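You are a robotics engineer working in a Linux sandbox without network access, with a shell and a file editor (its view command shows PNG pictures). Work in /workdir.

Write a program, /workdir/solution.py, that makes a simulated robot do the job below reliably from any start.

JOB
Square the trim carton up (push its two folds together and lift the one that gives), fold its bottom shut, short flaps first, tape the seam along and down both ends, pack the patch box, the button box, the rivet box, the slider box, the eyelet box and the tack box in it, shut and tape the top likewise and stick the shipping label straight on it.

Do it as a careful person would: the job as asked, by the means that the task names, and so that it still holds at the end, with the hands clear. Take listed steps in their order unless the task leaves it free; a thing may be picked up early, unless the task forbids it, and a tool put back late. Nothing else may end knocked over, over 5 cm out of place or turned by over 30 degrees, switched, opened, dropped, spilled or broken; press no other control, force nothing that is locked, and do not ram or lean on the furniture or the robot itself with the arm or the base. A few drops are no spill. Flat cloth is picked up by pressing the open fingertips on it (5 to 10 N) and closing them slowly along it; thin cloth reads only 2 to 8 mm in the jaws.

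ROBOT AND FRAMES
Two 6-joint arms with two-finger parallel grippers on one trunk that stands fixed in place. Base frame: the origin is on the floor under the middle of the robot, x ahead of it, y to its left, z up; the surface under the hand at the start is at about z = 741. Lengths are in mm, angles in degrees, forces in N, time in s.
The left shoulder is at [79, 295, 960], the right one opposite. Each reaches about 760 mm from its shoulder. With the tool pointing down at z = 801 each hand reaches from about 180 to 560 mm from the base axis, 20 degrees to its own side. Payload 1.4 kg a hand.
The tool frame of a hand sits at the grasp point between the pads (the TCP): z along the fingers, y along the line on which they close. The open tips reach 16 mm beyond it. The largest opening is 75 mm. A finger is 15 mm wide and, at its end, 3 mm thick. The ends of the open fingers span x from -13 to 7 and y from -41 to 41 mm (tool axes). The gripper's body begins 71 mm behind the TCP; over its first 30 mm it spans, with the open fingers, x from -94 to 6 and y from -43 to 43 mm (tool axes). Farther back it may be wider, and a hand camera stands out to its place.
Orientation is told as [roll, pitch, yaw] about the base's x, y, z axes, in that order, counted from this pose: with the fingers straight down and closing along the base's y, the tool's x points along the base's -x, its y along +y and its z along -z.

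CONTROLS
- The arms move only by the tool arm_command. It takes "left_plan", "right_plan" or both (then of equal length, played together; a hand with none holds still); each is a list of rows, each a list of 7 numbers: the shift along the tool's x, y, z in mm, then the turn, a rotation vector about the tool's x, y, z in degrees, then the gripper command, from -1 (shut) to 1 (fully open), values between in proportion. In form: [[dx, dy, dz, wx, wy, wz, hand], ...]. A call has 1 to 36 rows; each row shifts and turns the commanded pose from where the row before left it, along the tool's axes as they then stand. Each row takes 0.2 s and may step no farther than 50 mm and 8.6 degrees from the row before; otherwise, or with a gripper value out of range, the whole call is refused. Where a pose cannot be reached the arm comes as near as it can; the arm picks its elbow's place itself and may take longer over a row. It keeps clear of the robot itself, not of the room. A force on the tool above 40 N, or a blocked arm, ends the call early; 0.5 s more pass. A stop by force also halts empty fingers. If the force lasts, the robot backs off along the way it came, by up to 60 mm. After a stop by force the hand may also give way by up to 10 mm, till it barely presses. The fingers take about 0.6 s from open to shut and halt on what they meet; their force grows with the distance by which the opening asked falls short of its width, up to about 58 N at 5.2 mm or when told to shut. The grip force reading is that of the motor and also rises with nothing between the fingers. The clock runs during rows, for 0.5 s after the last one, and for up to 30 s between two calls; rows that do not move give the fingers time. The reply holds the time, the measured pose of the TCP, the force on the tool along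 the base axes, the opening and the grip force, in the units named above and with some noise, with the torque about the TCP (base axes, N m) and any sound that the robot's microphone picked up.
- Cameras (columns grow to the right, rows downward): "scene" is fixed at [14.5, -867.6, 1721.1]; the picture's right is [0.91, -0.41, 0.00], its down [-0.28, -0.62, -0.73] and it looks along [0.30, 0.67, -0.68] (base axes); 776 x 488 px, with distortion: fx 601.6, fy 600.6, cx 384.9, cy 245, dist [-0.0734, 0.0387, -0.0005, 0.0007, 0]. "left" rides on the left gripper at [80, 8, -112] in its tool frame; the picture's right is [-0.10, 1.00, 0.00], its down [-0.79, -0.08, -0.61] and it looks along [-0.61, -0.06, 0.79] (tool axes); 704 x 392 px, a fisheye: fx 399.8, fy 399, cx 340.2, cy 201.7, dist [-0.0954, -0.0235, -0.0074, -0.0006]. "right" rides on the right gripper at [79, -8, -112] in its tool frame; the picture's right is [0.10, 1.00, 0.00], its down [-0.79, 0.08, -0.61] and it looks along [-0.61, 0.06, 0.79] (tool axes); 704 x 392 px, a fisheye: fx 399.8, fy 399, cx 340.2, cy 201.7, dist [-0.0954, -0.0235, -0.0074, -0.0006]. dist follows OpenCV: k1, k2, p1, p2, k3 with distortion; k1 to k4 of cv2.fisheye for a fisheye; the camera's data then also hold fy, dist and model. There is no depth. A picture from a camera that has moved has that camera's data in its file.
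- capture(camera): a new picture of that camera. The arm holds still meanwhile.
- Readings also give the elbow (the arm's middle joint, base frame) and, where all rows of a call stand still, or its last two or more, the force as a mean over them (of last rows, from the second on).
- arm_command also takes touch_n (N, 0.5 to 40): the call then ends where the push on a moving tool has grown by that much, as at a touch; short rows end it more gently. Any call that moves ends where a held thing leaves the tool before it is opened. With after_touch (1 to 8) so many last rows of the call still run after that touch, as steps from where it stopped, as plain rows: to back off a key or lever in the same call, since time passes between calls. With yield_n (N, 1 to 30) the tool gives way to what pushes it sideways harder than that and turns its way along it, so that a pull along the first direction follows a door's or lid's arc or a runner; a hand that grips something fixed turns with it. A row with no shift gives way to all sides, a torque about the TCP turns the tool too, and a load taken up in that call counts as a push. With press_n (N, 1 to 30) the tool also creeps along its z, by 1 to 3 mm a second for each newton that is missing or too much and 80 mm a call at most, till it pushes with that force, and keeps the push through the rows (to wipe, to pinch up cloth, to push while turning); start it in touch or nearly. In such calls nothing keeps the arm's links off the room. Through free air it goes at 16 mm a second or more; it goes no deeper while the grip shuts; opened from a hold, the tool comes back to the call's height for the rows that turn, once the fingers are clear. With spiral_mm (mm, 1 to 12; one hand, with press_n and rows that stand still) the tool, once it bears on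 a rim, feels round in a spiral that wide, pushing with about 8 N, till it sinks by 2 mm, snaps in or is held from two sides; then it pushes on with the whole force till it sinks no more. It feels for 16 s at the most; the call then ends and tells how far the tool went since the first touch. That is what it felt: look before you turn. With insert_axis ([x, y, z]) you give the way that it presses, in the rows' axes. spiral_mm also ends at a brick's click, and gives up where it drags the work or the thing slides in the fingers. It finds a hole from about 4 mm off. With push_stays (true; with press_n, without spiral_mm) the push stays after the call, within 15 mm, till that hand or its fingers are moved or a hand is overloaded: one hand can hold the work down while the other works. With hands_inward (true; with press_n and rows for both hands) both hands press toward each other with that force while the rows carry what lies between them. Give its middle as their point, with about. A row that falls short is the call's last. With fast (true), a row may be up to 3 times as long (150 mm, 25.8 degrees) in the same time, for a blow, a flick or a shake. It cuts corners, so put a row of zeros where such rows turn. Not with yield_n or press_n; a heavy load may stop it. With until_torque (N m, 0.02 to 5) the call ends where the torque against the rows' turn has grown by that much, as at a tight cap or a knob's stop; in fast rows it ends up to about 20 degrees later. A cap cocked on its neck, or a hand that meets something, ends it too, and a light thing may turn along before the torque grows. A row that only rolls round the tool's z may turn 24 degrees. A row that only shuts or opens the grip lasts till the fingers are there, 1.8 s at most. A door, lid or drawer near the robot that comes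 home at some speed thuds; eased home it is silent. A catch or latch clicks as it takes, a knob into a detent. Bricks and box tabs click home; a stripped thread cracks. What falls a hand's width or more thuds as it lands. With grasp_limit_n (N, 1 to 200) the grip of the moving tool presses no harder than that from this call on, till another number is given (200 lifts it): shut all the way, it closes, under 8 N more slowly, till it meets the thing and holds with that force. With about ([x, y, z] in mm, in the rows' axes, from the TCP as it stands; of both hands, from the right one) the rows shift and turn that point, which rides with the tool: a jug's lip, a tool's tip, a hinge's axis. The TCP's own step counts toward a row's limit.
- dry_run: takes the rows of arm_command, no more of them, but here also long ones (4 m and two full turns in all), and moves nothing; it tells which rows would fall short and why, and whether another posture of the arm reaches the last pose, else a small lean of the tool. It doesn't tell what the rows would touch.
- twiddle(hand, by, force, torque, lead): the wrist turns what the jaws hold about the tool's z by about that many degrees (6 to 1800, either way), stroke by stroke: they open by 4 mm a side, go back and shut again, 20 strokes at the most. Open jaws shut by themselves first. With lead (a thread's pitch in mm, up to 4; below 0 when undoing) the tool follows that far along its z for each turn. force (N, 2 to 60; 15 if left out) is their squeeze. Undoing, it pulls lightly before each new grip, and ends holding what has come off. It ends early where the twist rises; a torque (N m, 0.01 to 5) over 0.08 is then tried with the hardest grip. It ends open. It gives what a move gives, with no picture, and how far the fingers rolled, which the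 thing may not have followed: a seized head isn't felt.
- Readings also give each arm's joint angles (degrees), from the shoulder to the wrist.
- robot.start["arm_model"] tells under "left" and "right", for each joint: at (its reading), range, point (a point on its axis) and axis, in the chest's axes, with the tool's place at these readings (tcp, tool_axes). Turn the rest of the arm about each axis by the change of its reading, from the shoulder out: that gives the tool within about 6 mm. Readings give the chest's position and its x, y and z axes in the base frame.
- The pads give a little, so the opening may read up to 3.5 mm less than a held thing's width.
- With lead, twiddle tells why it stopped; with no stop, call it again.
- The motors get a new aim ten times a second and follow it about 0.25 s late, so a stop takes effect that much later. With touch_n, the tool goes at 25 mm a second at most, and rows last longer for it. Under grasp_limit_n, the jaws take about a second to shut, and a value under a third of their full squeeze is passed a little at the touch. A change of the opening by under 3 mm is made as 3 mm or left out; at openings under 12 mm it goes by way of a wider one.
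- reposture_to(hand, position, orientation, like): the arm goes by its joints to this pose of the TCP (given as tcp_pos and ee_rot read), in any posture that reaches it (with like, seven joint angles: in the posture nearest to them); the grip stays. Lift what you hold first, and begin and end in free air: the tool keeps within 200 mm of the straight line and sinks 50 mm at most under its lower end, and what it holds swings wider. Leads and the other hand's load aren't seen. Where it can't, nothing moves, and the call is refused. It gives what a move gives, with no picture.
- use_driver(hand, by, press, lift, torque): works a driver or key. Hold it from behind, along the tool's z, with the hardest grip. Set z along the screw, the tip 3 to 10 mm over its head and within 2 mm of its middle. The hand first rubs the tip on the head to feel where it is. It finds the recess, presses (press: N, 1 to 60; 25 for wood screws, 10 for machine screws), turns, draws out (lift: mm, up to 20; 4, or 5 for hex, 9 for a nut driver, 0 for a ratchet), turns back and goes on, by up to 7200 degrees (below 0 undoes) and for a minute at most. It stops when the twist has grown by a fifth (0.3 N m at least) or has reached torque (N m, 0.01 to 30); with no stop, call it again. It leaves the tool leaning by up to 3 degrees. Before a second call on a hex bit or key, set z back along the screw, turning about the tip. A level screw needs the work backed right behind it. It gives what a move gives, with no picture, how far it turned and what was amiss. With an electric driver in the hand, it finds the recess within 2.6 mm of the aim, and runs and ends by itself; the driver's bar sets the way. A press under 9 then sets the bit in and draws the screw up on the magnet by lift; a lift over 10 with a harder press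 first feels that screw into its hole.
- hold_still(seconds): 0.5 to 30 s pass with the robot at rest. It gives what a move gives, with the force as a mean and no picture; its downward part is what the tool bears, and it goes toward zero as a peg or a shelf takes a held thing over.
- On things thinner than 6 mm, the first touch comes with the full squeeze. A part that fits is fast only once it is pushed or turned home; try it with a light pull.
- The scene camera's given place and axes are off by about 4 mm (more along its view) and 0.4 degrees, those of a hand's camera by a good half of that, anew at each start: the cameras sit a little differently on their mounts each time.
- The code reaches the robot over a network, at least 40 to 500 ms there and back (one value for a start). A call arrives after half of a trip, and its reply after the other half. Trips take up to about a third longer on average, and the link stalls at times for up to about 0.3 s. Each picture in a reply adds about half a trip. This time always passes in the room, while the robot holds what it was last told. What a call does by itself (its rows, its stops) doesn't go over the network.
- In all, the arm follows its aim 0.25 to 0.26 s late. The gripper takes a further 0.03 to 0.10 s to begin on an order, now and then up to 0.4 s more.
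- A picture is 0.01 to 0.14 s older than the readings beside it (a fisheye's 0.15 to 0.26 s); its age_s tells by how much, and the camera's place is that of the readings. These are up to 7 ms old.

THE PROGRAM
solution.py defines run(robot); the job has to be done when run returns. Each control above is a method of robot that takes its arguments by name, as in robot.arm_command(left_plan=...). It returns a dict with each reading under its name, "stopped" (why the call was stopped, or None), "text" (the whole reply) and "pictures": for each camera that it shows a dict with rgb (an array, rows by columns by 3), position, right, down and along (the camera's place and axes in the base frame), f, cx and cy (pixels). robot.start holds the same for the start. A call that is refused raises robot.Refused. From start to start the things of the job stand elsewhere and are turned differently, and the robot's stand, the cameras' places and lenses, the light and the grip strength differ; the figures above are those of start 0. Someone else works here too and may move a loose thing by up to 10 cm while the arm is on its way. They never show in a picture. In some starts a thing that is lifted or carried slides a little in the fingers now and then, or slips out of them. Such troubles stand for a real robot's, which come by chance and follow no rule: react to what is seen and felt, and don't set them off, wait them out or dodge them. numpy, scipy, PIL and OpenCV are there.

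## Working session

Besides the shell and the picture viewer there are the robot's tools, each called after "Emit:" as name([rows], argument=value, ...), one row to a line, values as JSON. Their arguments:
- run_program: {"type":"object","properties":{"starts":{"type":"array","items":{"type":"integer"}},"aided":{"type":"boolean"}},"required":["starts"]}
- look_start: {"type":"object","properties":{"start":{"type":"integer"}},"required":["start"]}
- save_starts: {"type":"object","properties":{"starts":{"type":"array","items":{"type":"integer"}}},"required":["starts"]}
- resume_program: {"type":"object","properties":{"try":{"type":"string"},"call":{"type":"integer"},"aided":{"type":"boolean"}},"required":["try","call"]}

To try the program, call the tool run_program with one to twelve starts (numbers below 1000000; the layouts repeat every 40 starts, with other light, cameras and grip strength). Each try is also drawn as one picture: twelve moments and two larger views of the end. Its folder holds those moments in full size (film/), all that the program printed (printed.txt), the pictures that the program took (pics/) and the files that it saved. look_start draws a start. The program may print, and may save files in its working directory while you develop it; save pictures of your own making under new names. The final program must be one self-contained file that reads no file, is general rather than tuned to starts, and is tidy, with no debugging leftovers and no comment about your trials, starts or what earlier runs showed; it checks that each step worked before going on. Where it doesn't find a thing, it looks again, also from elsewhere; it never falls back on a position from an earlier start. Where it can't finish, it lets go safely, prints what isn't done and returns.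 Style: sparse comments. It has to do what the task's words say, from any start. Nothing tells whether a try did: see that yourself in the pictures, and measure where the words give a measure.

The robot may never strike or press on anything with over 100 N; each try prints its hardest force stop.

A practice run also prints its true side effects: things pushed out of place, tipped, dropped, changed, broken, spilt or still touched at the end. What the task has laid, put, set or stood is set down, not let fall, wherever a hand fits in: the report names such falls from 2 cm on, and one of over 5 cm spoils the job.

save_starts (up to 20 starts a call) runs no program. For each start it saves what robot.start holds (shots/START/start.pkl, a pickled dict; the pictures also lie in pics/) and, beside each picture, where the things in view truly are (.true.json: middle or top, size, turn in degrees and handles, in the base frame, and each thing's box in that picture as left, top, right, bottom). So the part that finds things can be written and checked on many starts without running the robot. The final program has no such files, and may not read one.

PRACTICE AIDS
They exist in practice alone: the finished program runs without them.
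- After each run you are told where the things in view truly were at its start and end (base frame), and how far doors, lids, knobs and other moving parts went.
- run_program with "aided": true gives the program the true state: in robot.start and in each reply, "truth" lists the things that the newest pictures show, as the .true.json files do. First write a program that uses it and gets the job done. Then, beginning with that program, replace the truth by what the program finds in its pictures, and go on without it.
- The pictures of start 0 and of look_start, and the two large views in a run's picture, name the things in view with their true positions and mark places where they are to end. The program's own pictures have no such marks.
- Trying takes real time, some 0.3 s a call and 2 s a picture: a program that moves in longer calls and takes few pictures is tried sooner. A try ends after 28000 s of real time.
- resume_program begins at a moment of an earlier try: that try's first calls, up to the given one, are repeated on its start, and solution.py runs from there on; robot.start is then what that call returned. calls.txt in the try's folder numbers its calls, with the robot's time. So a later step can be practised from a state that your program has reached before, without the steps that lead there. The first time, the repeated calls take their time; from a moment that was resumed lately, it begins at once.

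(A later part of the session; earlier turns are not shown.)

View /workdir/tmp/m.png

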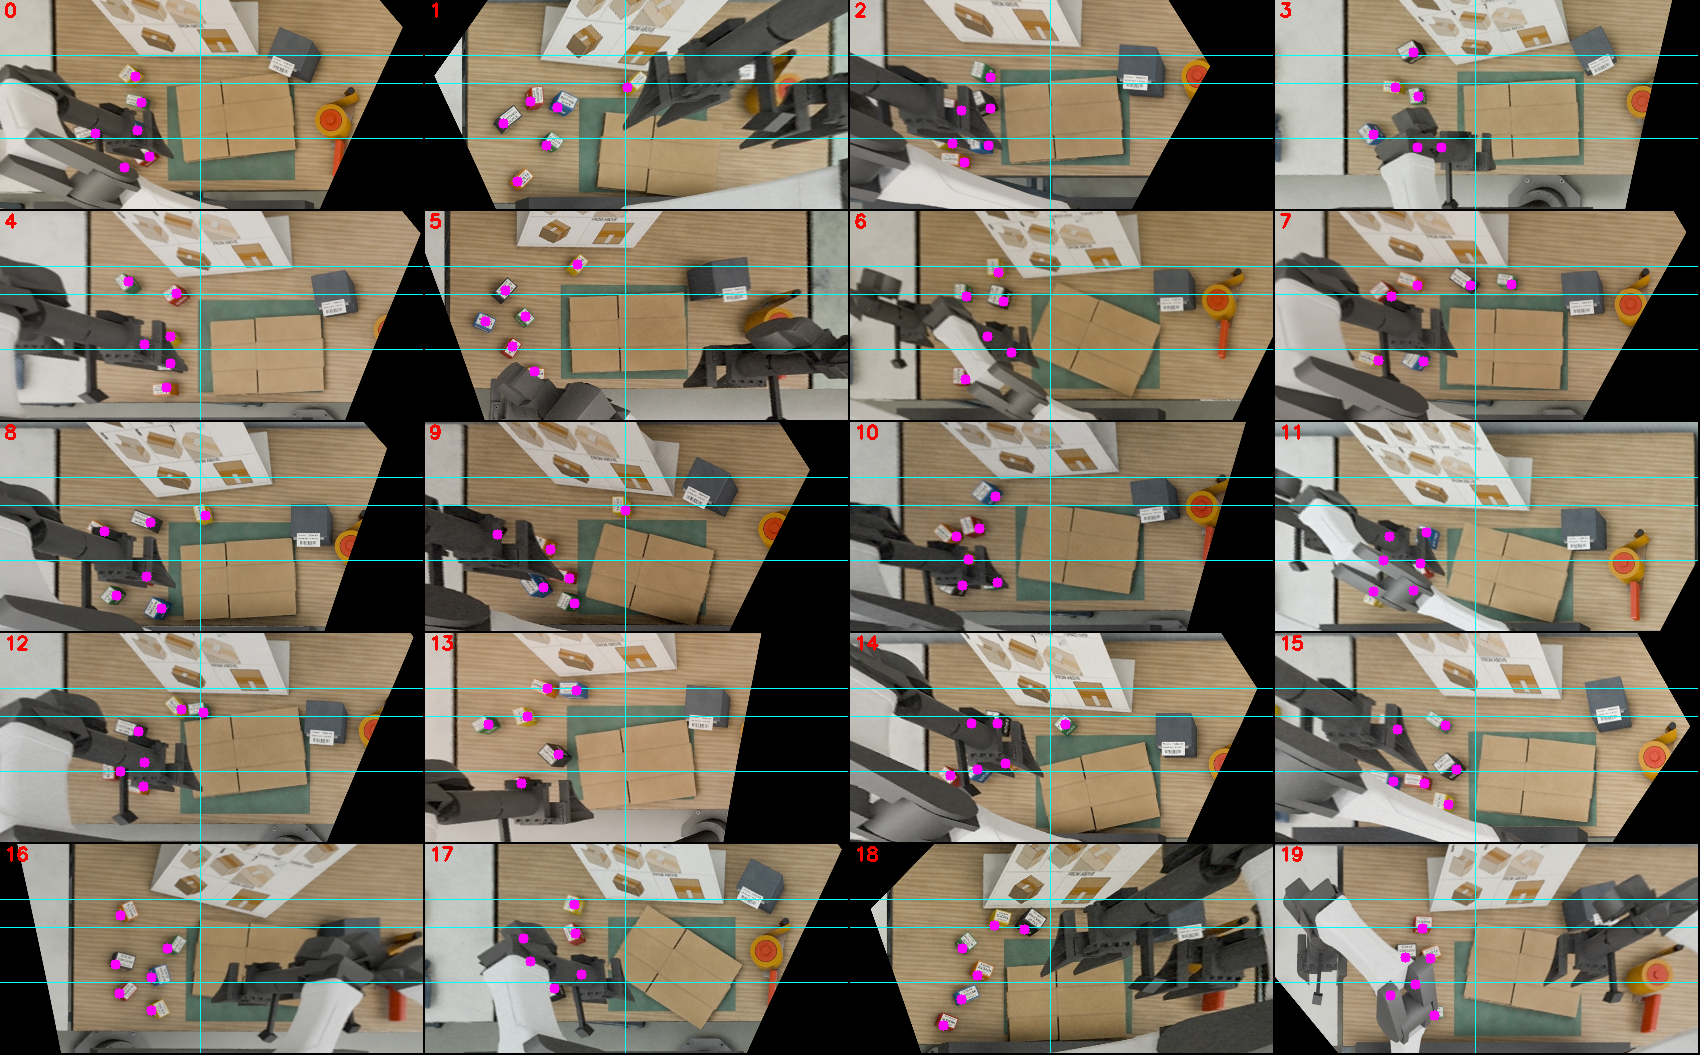

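```bash
cd /workdir && ls runs/040_start7/pics/*.png runs/041_start7/pics/*.png runs/042_start7/pics/*.png | xargs -n1 basename | tr '\n' ' '; python3 - <<'E'
import cv2,glob,numpy as np
a=sorted(glob.glob('/workdir/runs/040_start7/pics/*right.png')); b=sorted(glob.glob('/workdir/runs/041_start7/pics/*right.png')); c=sorted(glob.glob('/workdir/runs/042_start7/pics/*left.png'))
ims=[cv2.imread(f) for f in [a[-3],a[-1],b[-1],c[-1]]]
cv2.imwrite('/workdir/tmp/m.png',np.vstack([np.hstack(ims[:2]),np.hstack(ims[2:])]))
E
```

```text
114_scene.png 115_scene.png 117_right.png 127_right.png 134_right.png 141_scene.png 144_scene.png 148_scene.png 150_scene.png 152_scene.png 154_scene.png 156_scene.png 158_scene.png 160_scene.png 162_scene.png 163_left.png 147_scene.png 148_scene.png 152_scene.png 157_scene.png 162_scene.png 167_scene.png 169_scene.png 170_left.png 179_right.png 184_scene.png 186_scene.png 188_scene.png 190_scene.png 195_scene.png 199_scene.png 202_scene.png 205_scene.png 209_scene.png 210_left.png 213_scene.png 214_left.png 
```

View /workdir/tmp/m.png

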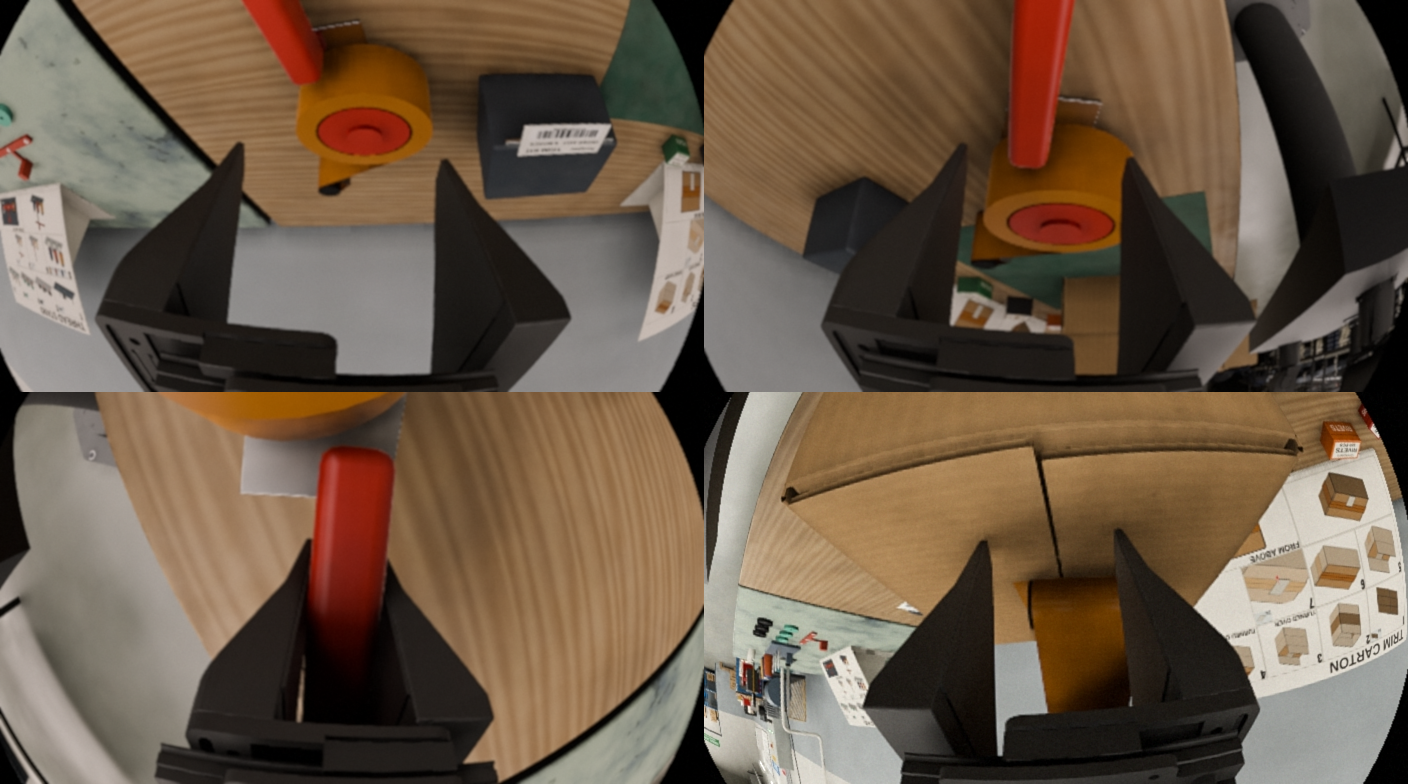

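```bash
cd /workdir && cat t2.py | cut -c1-220; ls -d runs/* | tr '\n' ' ' | sed 's/runs\///g'; python3 - <<'E'
exec(open('/workdir/dev2.py').read())
for s in range(20):
    T=truth(s); c=T.get('trim carton') or {}
    g=T.get('red tape gun'); l=T.get('shipping label'); d=start(s)
    w=[(k[12:],v['now']) for k,v in T.items() if k.endswith('wall')][:1]
    print(s,c.get('centre'),c.get('yaw'),w,'gun',g and (g['handles'][0][:2],g['yaw']),'lab',l and (l['centre'][:2],l['yaw']),I(d['left_tcp_pos']),I(d['right_tcp_pos']))
E
```

```text
def run(robot):
    a = mkarms(robot); r = a.robot
    T = dict(r.truth)
    if r.mock:
        T = {t["name"]: t for c in ("scene","left","right") for t in json.load(open("/workdir/shots/7/pics/000_%s.true.json" % c))["things"]}
    P = np.array([t["centre"] for n, t in T.items() if n.endswith(" box") or n == "shipping label"])
    a.room["stuff"] = [block((500, 0, 760), (350, 700, 75))]
    rng = np.random.default_rng(int(P.sum()))
    out = open("cal.txt", "w")
    for s in SIDES:
        o = OTHER[s]
        a.travel(**{o: V(-45, 0, 80, 60, 90, 0)})
        cam0 = Cam(r.start["pictures"][s]); p0, R0 = np.array(r.start[s + "_tcp_pos"]), rpy(*r.start[s + "_ee_rot"])
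        tp, tR = R0.T @ (cam0.p - p0), R0.T @ cam0.R
        k = 0
        while k < 26:
            q = rng.uniform((-25, 5, 70, -50, 15, -110), (65, 60, 140, 84, 130, 110))
            p, R = a.kin[s].chain(q)[:2]
            if not (860 < p[2] < 1120 and 230 < p[0] < 640 and abs(p[1]) < 400 and R[2, 2] < 0.1): continue
            cam0.p, cam0.R = p + R @ tp, R @ tR
            uv = cam0.project(P); ok = (uv[:,0] > 60) & (uv[:,0] < 644) & (uv[:,1] > 30) & (uv[:,1] < 280) & ((P - cam0.p) @ cam0.R[:,2] > 50)
            if ok.sum() < 4 or a.clearance({s: q, o: a.aim(o)}, [s]) < 30: continue
            try: a.travel(**{s: q})
            except Failed: continue
            a.go(rows=2, **{s: a.cmd[s]})
            c = a.picture(s); k += 1
            out.write(json.dumps({"side": s, "q": a.q(s).tolist(), "aim": a.aim(s).tolist(), "p": a.pose(s)[0].tolist(), "R": a.pose(s)[1].tolist(), "cp": c.p.tolist(), "cR": c.R.tolist(), "f": c.f.tolist(), "c": c.c.tol
    a.travel(left=REST, right=REST)
002_start1 003_start0 004_start0 005_start0 006_start0 007_start0 008_start7 009_start7 010_start7 011_start15 011_start18 011_start7 012_start18 013_start18 014_start7 015_start7 016_start7 017_start7 018_start7 019_start7 020_start7 021_start7 022_start7 023_start7 024_start7 025_start7 026_start7 027_start7 028_start7 029_start7 030_start7 031_start7 032_start7 033_start7 034_start7 035_start7 036_start0 036_start12 036_start3 036_start7 037_start7 038_start7 039_start7 040_start7 041_start7 042_start7 043_start7 044_start7 045_start7 046_start7 047_start7 048_start7 049_start7 050_start7 051_start7 052_start7 053_start7 054_start7 055_start7 0 [466.0, -51.0, 743.0] -84.0 [('left wall', 2.0)] gun None lab ([613.0, -339.0], -113.0) 330,218,958 269,-49,958
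1 [342.0, -19.0, 743.0] -97.0 [('left wall', 2.0)] gun None lab ([567.0, -272.0], -91.0) 295,263,994 266,-63,958
2 [453.0, 23.0, 743.0] -85.0 [('left wall', 2.0)] gun None lab ([538.0, -352.0], -94.0) 326,221,957 269,-46,958
3 [462.0, -82.0, 743.0] -87.0 [('left wall', 2.0)] gun None lab ([643.0, -463.0], -63.0) 252,477,994 305,-136,958
4 [383.0, -156.0, 743.0] -87.0 [('left wall', 2.0)] gun None lab ([528.0, -514.0], -80.0) 322,92,958 287,-170,997
5 [466.0, 71.0, 743.0] -88.0 [('back wall', 178.0)] gun None lab ([582.0, -309.0], -83.0) 195,525,1020 272,-21,959
6 None None [('back wall', 178.0)] gun None lab ([523.0, -462.0], -88.0) 339,198,958 260,-86,994
7 [406.0, -35.0, 743.0] -93.0 [('left wall', 2.0)] gun None lab ([516.0, -414.0], -85.0) 299,146,992 321,-84,958
8 [328.0, -55.0, 743.0] -86.0 [('left wall', 2.0)] gun None lab ([450.0, -415.0], -90.0) 343,191,958 259,-83,993
9 [369.0, -14.0, 743.0] -104.0 [('left wall', 2.0)] gun None lab ([571.0, -299.0], -116.0) 335,207,957 270,-31,981
10 [455.0, -32.0, 743.0] -99.0 [('left wall', 2.0)] gun None lab ([529.0, -416.0], -82.0) 374,211,957 270,-43,958
11 [402.0, -32.0, 743.0] -105.0 [('left wall', 2.0)] gun None lab ([449.0, -405.0], -88.0) 340,198,957 268,-56,993
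12 [459.0, -84.0, 743.0] -83.0 [('left wall', 2.0)] gun None lab ([498.0, -456.0], -94.0) 264,462,957 307,-131,959
13 [416.0, 47.0, 743.0] -83.0 [('back wall', 178.0)] gun None lab ([558.0, -303.0], -96.0) 288,268,957 270,-44,958
14 [318.0, -86.0, 743.0] -78.0 [('left wall', 2.0)] gun None lab ([450.0, -465.0], -90.0) 258,470,956 306,-124,958
15 [383.0, -143.0, 743.0] -97.0 [('left wall', 2.0)] gun None lab ([540.0, -513.0], -80.0) 268,453,986 254,-98,1004
16 [473.0, -79.0, 743.0] -96.0 [('left wall', 2.0)] gun None lab ([483.0, -465.0], -88.0) 309,129,1000 322,-84,958
17 [509.0, -104.0, 743.0] -123.0 [('back wall', 178.0)] gun None lab ([671.0, -459.0], -118.0) 309,541,959 307,-126,958
18 [313.0, 43.0, 743.0] -87.0 [('back wall', 178.0)] gun None lab ([516.0, -362.0], -82.0) 308,246,1002 268,-42,958
19 [455.0, -101.0, 743.0] -101.0 [('left wall', 2.0)] gun None lab ([580.0, -399.0], -77.0) 314,536,959 310,-121,958
```

```bash
cd /workdir && cat > tmp/design.py <<'E'
exec(open('dev2.py').read())
a=arms(7); rng=np.random.default_rng(1)
cam=load('shots/7/pics/000_left.png'); mask=finger_mask(cam)
d=start(7); mounts={}
for s in SIDES:
    c=Cam(d['pictures'][s]); p0,R0=a.reading(s); mounts[s]=(R0.T@(c.p-p0),R0.T@c.R)
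pts=np.vstack([np.c_[700+(u:=rng.uniform(0,1,40))*80,rng.uniform(-250,120,40),741+u*220],
  np.c_[rng.uniform(300,650,30),rng.uniform(150,420,30),np.full(30,772)],np.c_[rng.uniform(480,600,10),rng.uniform(-470,-330,10),np.full(10,815)],
  np.c_[rng.uniform(250,850,40),rng.uniform(-700,500,40),np.full(40,741)]])
def view(s,q,e=np.zeros(15)):
    cam.joints=q; cam.mount=mounts[s]; cam.p,cam.R=camera_pose(a.nominal[s],cam,e); return cam
def gaze(eye,at,s):
    R=axes(V(*at)-V(*eye),-EZ if False else V(eye[0]-at[0],eye[1]-at[1],0))@turn(EY,22); return a.solve(s,V(*eye)-R@mounts[s][0],R)
def info(s,q):
    c=view(s,q); uv=c.project(pts); ok=((pts-c.p)@c.R[:,2]>50)&(uv[:,0]>0)&(uv[:,0]<703)&(uv[:,1]>0)&(uv[:,1]<391)
    ok[ok]=mask[uv[ok,1].astype(int),uv[ok,0].astype(int)]>0
    w=ok*np.minimum(1,(450/np.linalg.norm(pts-c.p,axis=1)))**2
    B=np.stack([c.project(pts+e)-uv for e in np.eye(3)],-1)*w[:,None,None]
    A=np.zeros((len(pts),2,30)); k=SIDES.index(s)*15
    for i in range(15):
        e=np.zeros(15); e[i]=0.01*SPREAD[i]; A[:,:,k+i]=(view(s,q,e).project(pts)-uv)/0.01*w[:,None]
    # per picture pose noise, marginalised crudely by weight
    g=0.35
    return g*np.einsum('pki,pkj->ij',A,A),g*np.einsum('pki,pkj->pij',A,B),g*np.einsum('pki,pkj->pij',B,B),w.sum()
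def tcpJ(s,q):
    J=np.zeros((3,30)); k=SIDES.index(s)*15; p,R,JJ=a.nominal[s].jac(q)
    J[:,k:k+6]=JJ[:3]*np.radians(SPREAD[:6]); J[:,k+6:k+9]=np.eye(3)*2; return J
work=[]
while len(work)<60:
    q=rng.uniform((-25,5,70,-50,15,-110),(65,70,140,84,150,110)); p,R=a.kin['left'].chain(q)[:2]
    if 760<p[2]<950 and 280<p[0]<560 and -100<p[1]<400 and R[2,2]<0: work+= [tcpJ(s,q) for s in SIDES]
W=np.vstack(work); 
def score(S):
    H=np.eye(30)+S[0]-np.einsum('pij,pjk,plk->il',S[1],np.linalg.inv(S[2]+1e-6*np.eye(3)),S[1],optimize=True)
    return np.sqrt(np.trace(W@np.linalg.solve(H,W.T))/len(work))
a.room['stuff']=[block((500,0,760),(350,700,75)),block((760,0,860),(140,400,140))]
fixed={'left':[gaze((210,240,1130),(410,-10,830),'left'),gaze((230,300,1120),(480,300,741),'left'),gaze((400,330,1100),(630,120,741),'left')],
 'right':[gaze((210,-240,1130),(410,10,830),'right'),gaze((230,-430,1120),(450,-560,760),'right'),gaze((330,-250,1080),(570,-400,800),'right')]}
for s in SIDES:
    for q in fixed[s]: print(s,q,a.kin[s].margin(q),a.kin[s].chain(q)[0])
out={}
for s in SIDES:
    c=[]
    while len(c)<500:
        q=rng.uniform((-25,0,65,-55,15,-105),(60,55,135,80,135,105)); p,R=a.kin[s].chain(q)[:2]
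        if not(890<p[2]<1150 and 230<p[0]<560 and 40<p[1]*SIGN[s]<430 and R[2,2]<0.1): continue
        if a.clearance({s:q,OTHER[s]:V(-20,10,85,60,90,0)},[s])<40: continue
        i=info(s,q)
        if i[3]>14: c.append((q,i))
    out[s]=c
S=[sum(info(s,q)[k] for s in SIDES for q in fixed[s]) for k in range(3)]
ch={s:list(fixed[s]) for s in SIDES}
for n in range(9):
    for s in SIDES:
        sc=[score([S[k]+i[k] for k in range(3)]) for q,i in out[s]]
        q,i=out[s].pop(int(np.argmin(sc))); S=[S[k]+i[k] for k in range(3)]; ch[s].append(q)
        print(n,s,I(q),'tcp',I(a.kin[s].chain(q)[0]),'n %.0f'%i[3],'%.2f'%min(sc))
pickle.dump(ch,open('tmp/looks.pkl','wb'))
E
time python3 tmp/design.py
```

```text
left [ 34.  -10.8  96.4  70.6  82.8 -15.8] 15.407994056855955 [ 277.6  142.3 1061. ]
left [ 1.7 -0.7 94.  75.3 90.3  1.7] 10.733346222884663 [ 329.2  291.8 1025.3]
left [  5.9  28.9  58.5  77.2  78.9 -34.9] 8.838850064998539 [ 476.3  249.3 1019.1]
right [ 33.8 -10.8  96.   70.9  82.7 -16. ] 15.05434873374874 [ 277.8 -143.3 1062.4]
right [-33.8   7.8  83.9  75.   89.3  -3.1] 11.034654872426188 [ 321.7 -475.5 1030.3]
right [  1.4  12.1  84.5  63.5 102.6  31.1] 22.48853056382604 [ 432.4 -305.2 1009.3]
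0 left 46,32,86,61,132,66 tcp 390,76,900 n 50 4.35
0 right -16,29,123,-42,33,80 tcp 523,-261,951 n 19 3.87
1 left -15,16,112,63,37,-49 tcp 336,256,918 n 46 3.60
1 right 46,2,116,31,116,22 tcp 349,-82,943 n 66 3.38
2 left 41,11,109,46,127,-95 tcp 421,164,977 n 62 3.30
2 right 8,35,83,46,52,-64 tcp 509,-169,891 n 50 3.20
3 left -14,17,134,-49,57,-55 tcp 551,356,949 n 37 3.16
3 right 39,29,78,53,109,11 tcp 433,-62,943 n 56 3.11
4 left 5,40,67,75,84,-85 tcp 492,290,907 n 34 3.09
4 right -15,14,119,6,56,-57 tcp 500,-356,904 n 42 3.06
5 left 45,13,104,2,133,-23 tcp 478,57,1040 n 33 3.04
5 right 6,14,129,17,25,79 tcp 345,-99,953 n 33 3.02
6 left 33,2,128,11,111,47 tcp 396,114,905 n 54 3.01
6 right 48,1,121,12,109,-11 tcp 377,-46,959 n 56 3.00
7 left 25,27,72,63,82,47 tcp 432,67,983 n 61 3.00
7 right -20,38,71,60,48,6 tcp 502,-339,950 n 39 2.99
8 left 19,23,92,22,55,-68 tcp 528,74,968 n 24 2.98
8 right 22,28,81,46,47,-72 tcp 475,-47,962 n 34 2.98
real	0m8.499s
user	0m8.340s
sys	0m0.215s
```

```bash
cd /workdir && df -h . | tail -1 && for n in 052 053; do echo "== $n"; sed -n '/^def run/,$p' runs/${n}_start7/solution.py | cut -c1-200; grep -E "^carry|^hub|#.* C " runs/${n}_start7/log.txt | cut -c1-150 | head -24; done
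```

```text
/dev/vda        252G  2.2G   79G   3% /
== 052
def run(robot):
    a = mkarms(robot); r = a.robot
    C = stand(421,-21,90,flaps=(90,90,90,90,0,0,0,0)); expect(a, C)
    R = turn(EY, 90) @ C.R
    C = carry(a, C, 1, (390,-10), R, look=True)
    C = carry(a, C, 1, (370,-10), turn(EY, 90) @ R, look=True)
hub 12,0,-13
carry {'left': (13.159926665394522, (-1, 60)), 'right': (11.913972510047586, (-1, 70))}
      #266 C 421,-22,878 yaw 91 e3 0,0,100 shear 88 flaps 90,90,90,90 | 1,0,0,0 e1
      #268 C 412,-23,916 yaw 91 e3 37,-1,93 shear 88 flaps 90,90,90,90 | 1,0,0,0 e2
      #270 C 399,-18,929 yaw 90 e3 78,0,62 shear 88 flaps 90,90,90,90 | 1,0,0,0 e2
      #272 C 383,-13,897 yaw 83 e3 99,2,14 shear 88 flaps 90,90,90,90 | 1,0,0,0 e2
      #274 C 379,-12,865 yaw -180 e3 100,2,0 shear 88 flaps 90,90,90,90 | 1,0,0,0 e2
      #276 C 379,-12,865 yaw 179 e3 100,1,0 shear 88 flaps 90,90,90,90 | 1,0,0,0 e2
hub 0,0,-25
carry {'left': (np.float64(11.852021372624343), (-1, 50)), 'right': (5.658729818426394, (-1, 60))}
      #280 C 380,-13,865 yaw 179 e3 100,2,0 shear 88 flaps 90,90,90,90 | 1,0,0,0 e3
      #282 C 378,-14,887 yaw -97 e3 94,3,-35 shear 88 flaps 90,90,90,90 | 1,0,0,0 e2
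      #284 C 371,-13,871 yaw -91 e3 62,1,-79 shear 88 flaps 90,90,90,90 | 1,0,0,0 e2
      #286 C 363,-12,827 yaw -89 e3 13,-3,-99 shear 88 flaps 90,90,90,90 | 1,0,0,0 e2
      #288 C 363,-11,793 yaw -88 e3 0,0,-100 shear 88 flaps 90,90,90,90 | 1,0,0,0 e1
      #290 C 363,-11,793 yaw -88 e3 0,0,-100 shear 88 flaps 90,90,90,90 | 1,0,0,0 e1
== 053
def run(robot):
    a = mkarms(robot); r = a.robot
    C = see(a, stand(385,-43,59,flaps=(90,90,90,90,0,0,0,0)))
    boxes = true_boxes(a); set_boxes(a, boxes)
    a.travel(right=PARK)
    for name in ("button box", "slider box", "rivet box", "patch box"):
        restage(a, boxes, name, None)
    C = see(a, C)
    R = stand(0,0,0).R
    C = carry(a, C, 1, (420,-30), stand(0,0,45).R)
    C = carry(a, C, 0, (440,0), R)
    R = turn(EY, 90) @ R
    C = carry(a, C, 0, (415,20), R)
    C = carry(a, C, 0, (385,45), turn(EY, 90) @ R)
    a.travel(right=PARK); C = see(a, C)
    for name in [n for n in BOXES if n != "eyelet box"]:
        set_boxes(a, boxes, name)
        if pack_grip(a, boxes[name], name)[0] < 8: restage(a, boxes, name, None)
        pack(a, C, boxes, name); C = see(a, C)
    a.travel(left=look_pose(a, "left", C.centre, C.centre + V(-30,0,300))); a.picture("left")
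      #219 C 385,-43,877 yaw 59 e3 0,0,100 shear 88 flaps 90,90,90,90 | 0,0,0,0 e2
      #281 C 386,-43,877 yaw 59 e3 0,0,100 shear 88 flaps 90,90,90,90 | 1,0,0,0 e1
hub 0,0,-1
carry {'left': (39.16784872216895, (-1, 40)), 'right': (38.68637390583194, (-1, -30))}
      #285 C 381,-47,877 yaw 61 e3 0,0,100 shear 88 flaps 90,90,90,90 | 1,0,0,0 e2
      #287 C 420,-33,877 yaw 47 e3 0,0,100 shear 88 flaps 90,90,90,90 | 1,0,0,0 e2
      #289 C 420,-34,877 yaw 46 e3 0,0,100 shear 88 flaps 90,90,90,90 | 1,0,0,0 e1
hub 0,0,-1
carry {'left': (26.706784855132156, (-1, 30)), 'right': (22.830199026888447, (-1, 55))}
      #293 C 420,-33,879 yaw 47 e3 -1,1,100 shear 88 flaps 90,90,90,90 | 1,0,0,0 e2
      #295 C 447,-5,877 yaw 1 e3 0,0,100 shear 88 flaps 90,90,90,90 | 1,0,0,0 e2
      #297 C 447,-5,877 yaw 1 e3 0,0,100 shear 88 flaps 90,90,90,90 | 1,0,0,0 e2
hub 0,12,-13
carry {'left': (14.605112328912554, (-1, 65)), 'right': (13.997345424963001, (-1, 70))}
      #301 C 448,-8,878 yaw 1 e3 0,0,100 shear 88 flaps 90,90,90,90 | 1,0,0,0 e2
      #303 C 409,17,829 yaw 1 e3 100,2,0 shear 88 flaps 90,90,90,90 | 1,0,0,0 e1
      #305 C 409,18,829 yaw 1 e3 100,2,0 shear 88 flaps 90,90,90,90 | 1,0,0,0 e2
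hub 0,0,-25
carry {'left': (6.959147578891276, (-1, 55)), 'right': (9.892731153226038, (-1, 65))}
      #310 C 410,16,831 yaw 1 e3 100,2,0 shear 88 flaps 90,90,90,90 | 1,0,0,0 e2
      #312 C 379,43,794 yaw -0 e3 0,-1,-100 shear 88 flaps 90,90,90,90 | 1,0,0,0 e2
      #314 C 379,42,793 yaw -0 e3 0,0,-100 shear 88 flaps 90,90,90,90 | 1,0,0,0 e1
      #316 C 379,42,793 yaw -0 e3 0,0,-100 shear 88 flaps 90,90,90,90 | 1,0,0,0 e2
      #337 C 384,42,793 yaw 0 e3 0,0,-100 shear 88 flaps 90,90,90,90 | 1,0,0,0 e2
```

```bash
cd /workdir && cp -r src old/src_055 && cp devlib.py mk.py h1.py h2.py old/ && python3 - <<'E'
import re
s=open('src/b_arms.py').read()
s=s.replace('''REST = V(-20, 10, 85, 60, 90, 0)
''','''PARK = V(-60, 10, 85, 60, 90, 0)
TIP = V(-3, 0, 16)
''')
s=s.replace('''def hand_spheres(width):''','''def back(pose, by, *grip):
    return (pose[0] - pose[1][:, 2] * by, pose[1], *grip)


def raised(pose, by):
    return (pose[0] + EZ * by, *pose[1:])


def opening(width):
    return min(OPEN, width / 37.5 - 1)


def hand_spheres(width):''')
s=s.replace("min(OPEN, self.width(s) / 37.5 - 1)","opening(self.width(s))")
s=s.replace('''    def solve(self, s, p, R):
        """Elbow-up joint angles for a pose, or None."""
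''','''    def point(self, s, point):
        p, R = self.pose(s)
        return p + R @ point

    def solve(self, s, p, R):
        """Elbow-up joint angles for a pose, or None."""
''')
s=s.replace('''    def lever(self, s, q, point):''','''    def ease(self, s, poses, floor=-99):
        """The least room, in the joints and around the arm, along a row of poses; gives up at floor."""
        q, least = self.solve(s, *poses[0][:2]), 99
        if q is None:
            return -99
        for pose in poses:
            q, miss = self.kin[s].ik(pose[0], pose[1], q)
            least = min(least, self.kin[s].margin(q), 2 * self.clearance({OTHER[s]: PARK, s: q}, [s])) if miss < 1 else -99
            if least <= floor:
                break
        return least

    def easiest(self, s, options):
        """Of (choice, poses) pairs, the room and the choice of the one with most room."""
        best = -99, None
        for choice, poses in options:
            room = self.ease(s, poses, best[0])
            if room > best[0]:
                best = room, choice
        return best

    def lever(self, s, q, point):''')
s=s.replace("0.8 * lead, -1.6, 1.6)","0.8 * lead, -3, 3)")
s=s.replace('''    def jaws(self, s, grip, **options):
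        self.go(rows=3, **{s: (*self.cmd[s], grip)}, **options)
        return self.width(s)

    def shift(self, s, by, **options):
        return self.go(**{s: (self.cmd[s][0] + by, self.cmd[s][1])}, **options)
''','''    def jaws(self, s, grip, **options):
        self.go(rows=3, **{s: (*self.cmd[s], grip)}, **options)
        return self.width(s)
''')
s=s.replace('''    def travel(self, speed=1.0, margin=28, **targets):
        """Moves through free air to poses or joint angles, with the grip as it is."""
''','''    def travel(self, speed=1.0, margin=28, grip=None, still=0, **targets):
        """Moves through free air to poses or joint angles; a new grip is taken on the way."""
''')
s=s.replace('''        curve = self.route(goals, margin, 150 if len(goals) > 1 else 500)
''','''        grips = {s: self.grip[s] if grip is None else grip for s in goals}
        self.grip.update({s: max(self.grip[s], g) for s, g in grips.items()})
        curve = self.route(goals, margin, 150 if len(goals) > 1 else 500)
''')
s=s.replace("self.travel(speed, margin, **{s: q})","self.travel(speed, margin, grips[s], still, **{s: q})")
s=s.replace('''        times = np.interp(np.cumsum(pace) / pace.sum() * length[-1], length, fine)
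        if self.play({s: [(*self.kin[s].chain(curve(t)[s])[:2], self.grip[s]) for t in times] for s in goals}):
            raise Failed("an arm was stopped on its way")
''','''        times = np.r_[np.interp(np.cumsum(pace) / pace.sum() * length[-1], length, fine), np.ones(still)]
        if self.play({s: [(*self.kin[s].chain(curve(t)[s])[:2], grips[s]) for t in times] for s in goals}):
            raise Failed("an arm was stopped on its way")
        # The summed-up rows drift from the robot's own aim; free air shows by how much.
        for s in goals:
            if not self.weight[s][0]:
                summed = self.motors(s, self.sent[s])
                self.sent[s] = self.nominal[s].chain(summed + 0.2 * (self.motors(s, self.reading(s)) + self.slack[s] - summed))[:2]
        self.correct(self.error)
''')
s=s.replace('''            cam.p, cam.R = camera_pose(self.nominal[camera], cam, self.error[camera])
        return cam
''','''            cam.p, cam.R = camera_pose(self.nominal[camera], cam, self.error[camera])
        cam.robot = np.vstack([np.column_stack(self.spheres(s, self.q(s))) for s in SIDES if s != camera])
        return cam

    def gaze(self, s, eye, at, spin=0):
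        """Joint angles that put a hand camera at eye, with the point at above the fingertips in its picture."""
        R = turn(at - eye, spin) @ axes(at - eye, EZ * (at - eye)[2]) @ turn(EY, 22)
        return self.solve(s, eye - R @ V(80, 8 * SIGN[s], -112), R)
''')
i=s.index('\n\n# ---------------------------------------------------------------- the carton')
open('src/b_arms.py','w').write(s[:i])
E
cat > src/b_shapes.py <<'E'


# ---------------------------------------------------------------- the things' shapes

LONG, SHORT, FLAP, BOARD = 121.5, 86.5, 84.0, 1.75
HINGE = (50.5, 47.0, 50.5, 47.0)
BOXES = {"patch box": V(68, 50, 36), "button box": V(65, 45, 34), "rivet box": V(60, 42, 30),
         "slider box": V(60, 42, 30), "eyelet box": V(55, 40, 28), "tack box": V(55, 40, 28)}
LABEL, FEEDER_TOP = V(76, 44), 815.0
GUN_HEIGHT, ROLLER = 769.0, V(173, -36, 0)


def upright(yaw):
    """A carton's axes with the worked end on top; at yaw 0 the seam runs along y."""
    return rz(yaw) @ np.column_stack([EY, -EX, EZ])


def lying(yaw):
    """A carton's axes with the worked end toward the robot."""
    return rz(yaw) @ np.column_stack([EY, -EZ, -EX])


def heading(v):
    return math.degrees(math.atan2(v[1], v[0]))


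class Carton:
    """R's columns run along the seam, across it and toward the end being worked on.

    Walls 0 to 3 face -R[:, 1], R[:, 0], R[:, 1] and -R[:, 0]; flaps 0 to 3 are theirs at that end, 4 to 7 at the other.
    """

    def __init__(self, centre, R, shear=90.0, flaps=(0,) * 8):
        self.centre, self.R, self.shear, self.flaps = np.array(centre, float), R, shear, np.array(flaps, float)
        self.seam, self.across, self.end = R.T
        self.yaw = heading(rz(-90) @ self.seam)

    def panels(self):
        """Centre, axes and half sizes of the four walls and eight flaps."""
        slant = self.seam * cos(self.shear) + self.across * sin(self.shear)
        walls, flaps = [], [None] * 8
        for i, (out, run, half) in enumerate(((-SHORT * slant, self.seam, LONG), (LONG * self.seam, slant, SHORT),
                                              (SHORT * slant, -self.seam, LONG), (-LONG * self.seam, -slant, SHORT))):
            inward = np.cross(self.end, run)
            walls.append(block(self.centre + out, (half, HINGE[i], BOARD), np.column_stack([run, self.end, inward])))
            for k, way in ((i, self.end), (i + 4, -self.end)):
                up = way * cos(self.flaps[k]) + inward * sin(self.flaps[k])
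                flaps[k] = block(self.centre + out + way * HINGE[i] + up * FLAP / 2, (half - 3, FLAP / 2, BOARD),
                                 np.column_stack([run, up, np.cross(run, up)]))
        return walls + flaps

    def rested(self, place, R, lift=0.0):
        """The same carton, set on the table elsewhere."""
        moved = Carton(V(*place[:2], 0), R, self.shear, self.flaps)
        moved.centre[2] = TABLE + 1 + lift - min(c[2] - np.abs(T[2]) @ half for c, T, half in moved.panels())
        return moved

    def other_end(self):
        return Carton(self.centre, self.R @ np.diag([1, -1, -1]), 180 - self.shear, self.flaps[[6, 5, 4, 7, 2, 1, 0, 3]])

    def hinge(self, i):
        """The middle of a flap's crease on the standing carton, and the way out of its wall."""
        centre, R, _ = self.panels()[i]
        return centre + EZ * HINGE[i], -R[:, 2]

    def top(self):
        return self.centre + EZ * (HINGE[0] + BOARD)


def box_at(name, x, y, yaw):
    return block((x, y, TABLE + BOXES[name][2] / 2), BOXES[name] / 2, rz(yaw))


def gun_blocks(origin, R):
    """The gun's origin lies 65 mm ahead of the middle of its handle; R's columns run ahead, toward the roll and up."""
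    return [block(origin + R @ V(*at), half, R) for at, half in
            (((-62, 0, 0), (63, 12, 16)), ((61, 28, 0), (56, 56, 29)), ((140, -15, 0), (43, 32, 29)))]


def feeder_block(label):
    """The label's R has its first column along its short side, pointing off the feeder."""
    centre, R = label
    return block(V(*centre[:2], TABLE + 37) - R[:, 0] * 46, (70, 57, 38), R)
E
python3 - <<'E'
exec("".join(open(f).read() for f in ['/workdir/src/a_math.py','/workdir/src/b_arms.py','/workdir/src/b_shapes.py']))
C=Carton((0,0,0),upright(20),80,(1,2,3,4,5,6,7,8)); D=C.other_end()
A=sorted(np.round(p[0],2).tolist() for p in C.panels()); B=sorted(np.round(p[0],2).tolist() for p in D.panels()); print(A==B, C.yaw, C.hinge(0), C.hinge(1), C.rested((400,0),upright(0)).centre, Carton((0,0,0),lying(0),2).rested((400,0),lying(0)).centre)
E
```

```text
True 20.00000000000001 (array([85.18587064, 15.02056737, 50.5       ]), array([ 0.93969262,  0.34202014, -0.        ])) (array([-41.55544741, 114.17265343,  47.        ]), array([-0.17364818,  0.98480775, -0.        ])) [400.           0.         876.33287719] [400.           0.         746.76880646]
```

```bash
cd /workdir && grep -E "^[0-9]+ |flaps" runs/040_start7/log.txt | tail -17 | cut -c1-150; grep -E "^[0-9]+ " runs/041_start7/log.txt | cut -c1-150; grep -E "^[0-9]+ |flaps" runs/038_start7/log.txt | cut -c1-130 | sed 's/C .*shear//' 
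```

```text
      #111 C 387,-48,879 yaw 55 e3 -1,-1,100 shear 88 flaps -2,89,0,90 | 0,0,1,0 e2
      #114 C 388,-47,877 yaw 55 e3 0,0,100 shear 88 flaps -2,88,0,89 | 0,0,1,0 e1
0 [('1,-1,0', '-3,2,-4'), ('3,4,-3', '-4,-3,0')]
      #118 C 384,-52,877 yaw 55 e3 0,0,100 shear 88 flaps -2,88,0,89 | 0,0,1,0 e1
15 [('-1,-4,-1', '2,9,-9'), ('3,6,-3', '-5,-8,-6')]
      #120 C 386,-50,877 yaw 56 e3 0,0,100 shear 88 flaps 11,88,10,89 | 0,0,1,0 e2
30 [('-3,-7,-4', '13,20,-11'), ('6,9,-7', '-14,-19,-17')]
      #122 C 387,-48,877 yaw 56 e3 0,0,100 shear 88 flaps 20,88,15,89 | 0,0,-1,0 e2
45 [('-3,-8,-6', '18,25,-11'), ('6,9,-6', '-29,-31,-33')]
      #124 C 390,-44,877 yaw 56 e3 0,0,100 shear 88 flaps 39,88,7,89 | 0,0,-2,0 e1
60 [('-3,-6,-6', '18,25,-13'), ('5,9,-8', '-35,-37,-33')]
      #126 C 392,-40,877 yaw 56 e3 0,0,100 shear 88 flaps 64,88,3,89 | 0,0,-3,0 e2
75 [('-2,-3,-6', '10,19,-13'), ('5,9,-12', '-30,-30,-17')]
      #128 C 406,-24,877 yaw 53 e3 0,0,100 shear 90 flaps 88,90,3,90 | 0,0,-3,0 e2
90 [('0,-6,-11', '11,22,0'), ('5,8,-16', '-22,-22,-1')]
      #130 C 411,-17,876 yaw 53 e3 0,0,100 shear 90 flaps 90,90,3,90 | 0,0,-3,0 e2
      #132 C 424,-1,877 yaw 55 e3 0,0,100 shear 88 flaps 49,88,3,89 | 0,0,-3,0 e1
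0 [('1,-2,0', '-3,2,-3'), ('3,4,-2', '-3,-2,2')]
7 [('0,-3,-1', '4,8,-4'), ('2,4,-1', '-2,0,3')]
15 [('-1,-4,-1', '6,9,-3'), ('4,5,-3', '-2,-3,1')]
22 [('-2,-6,-2', '10,12,-2'), ('5,7,-4', '-3,-4,0')]
30 [('-3,-6,-3', '10,11,-3'), ('5,7,-5', '-1,-2,1')]
37 [('-3,-4,-3', '6,6,-6'), ('4,6,-5', '0,0,1')]
45 [('-3,-4,-4', '5,6,-5'), ('4,5,-6', '0,-2,1')]
52 [('-2,-4,-4', '5,6,-3'), ('3,4,-6', '0,-1,0')]
60 [('-2,-4,-5', '5,7,-2'), ('2,3,-6', '0,-1,-1')]
67 [('-2,-3,-5', '4,5,-3'), ('2,3,-7', '0,-3,0')]
75 [('-1,-2,-6', '3,5,-3'), ('2,3,-8', '-1,-4,-1')]
82 [('-1,-2,-6', '2,4,1'), ('1,1,-7', '-1,-4,-4')]
90 [('0,-1,-7', '2,4,1'), ('1,2,-10', '-1,-5,3')]
50 1,-1,-2 -8,6,-5
35 0,0,-9 -14,11,-16
18 1,0,-12 -17,10,-16
0 3,-2,-21 -16,9,1
      #59  88 flaps -2,0,0,0 | 0,0,0,0 e2
0 [('3,-3,0', '-2,1,-1', 74.9), ('2,3,-1', '-1,-3,1', 74.9)]
      #62  88 flaps -2,0,0,0 | 0,0,0,0 e2
15 [('3,-7,-1', '1,8,-7', 74.9), ('1,7,-2', '2,-9,-4', 74.5)]
      #64  88 flaps -2,11,0,11 | 0,0,0,0 e2
30 [('2,-9,-3', '2,13,-12', 74.9), ('1,8,-4', '2,-15,-11', 74.5)]
      #66  88 flaps -2,25,0,26 | 0,0,0,0 e2
45 [('1,-6,-4', '1,10,-10', 74.9), ('0,6,-5', '2,-14,-8', 74.5)]
      #68  88 flaps -2,45,0,44 | 0,0,0,0 e2
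60 [('1,-4,-5', '-1,9,-7', 74.9), ('1,6,-6', '2,-14,-5', 74.9)]
      #70  88 flaps -2,61,0,60 | 0,0,0,0 e1
75 [('1,-3,-6', '-1,8,-5', 74.9), ('0,4,-6', '2,-12,-5', 74.9)]
      #72  88 flaps -2,77,0,79 | 0,0,0,0 e1
90 [('1,-2,-7', '-2,8,-6', 74.9), ('0,3,-7', '1,-11,-5', 74.9)]
      #74  88 flaps -2,95,0,96 | 0,0,0,0 e1
105 [('0,-2,-7', '-2,10,-7', 74.9), ('0,2,-7', '-1,-11,-6', 74.9)]
      #76  88 flaps -2,114,0,115 | 0,0,0,0 e1
120 [('0,-1,-7', '-6,9,-11', 62.0), ('0,1,-7', '-3,-11,-9', 62.0)]
      #78  88 flaps -2,134,0,134 | 0,0,0,0 e2
135 [('0,0,-6', '-9,10,-15', 50.3), ('0,0,-6', '-7,-9,-12', 50.3)]
      #80  88 flaps -2,150,0,150 | 0,0,2,0 e2
146 [('0,1,-6', '-13,9,-17', 40.6), ('-1,-1,-5', '-10,-11,-19', 40.6)]
      #82  88 flaps -2,160,0,162 | 0,0,2,0 e1
      #86  88 flaps -2,97,0,97 | 0,0,2,0 e2
      #88  88 flaps -2,93,0,93 | 0,0,2,0 e2
```

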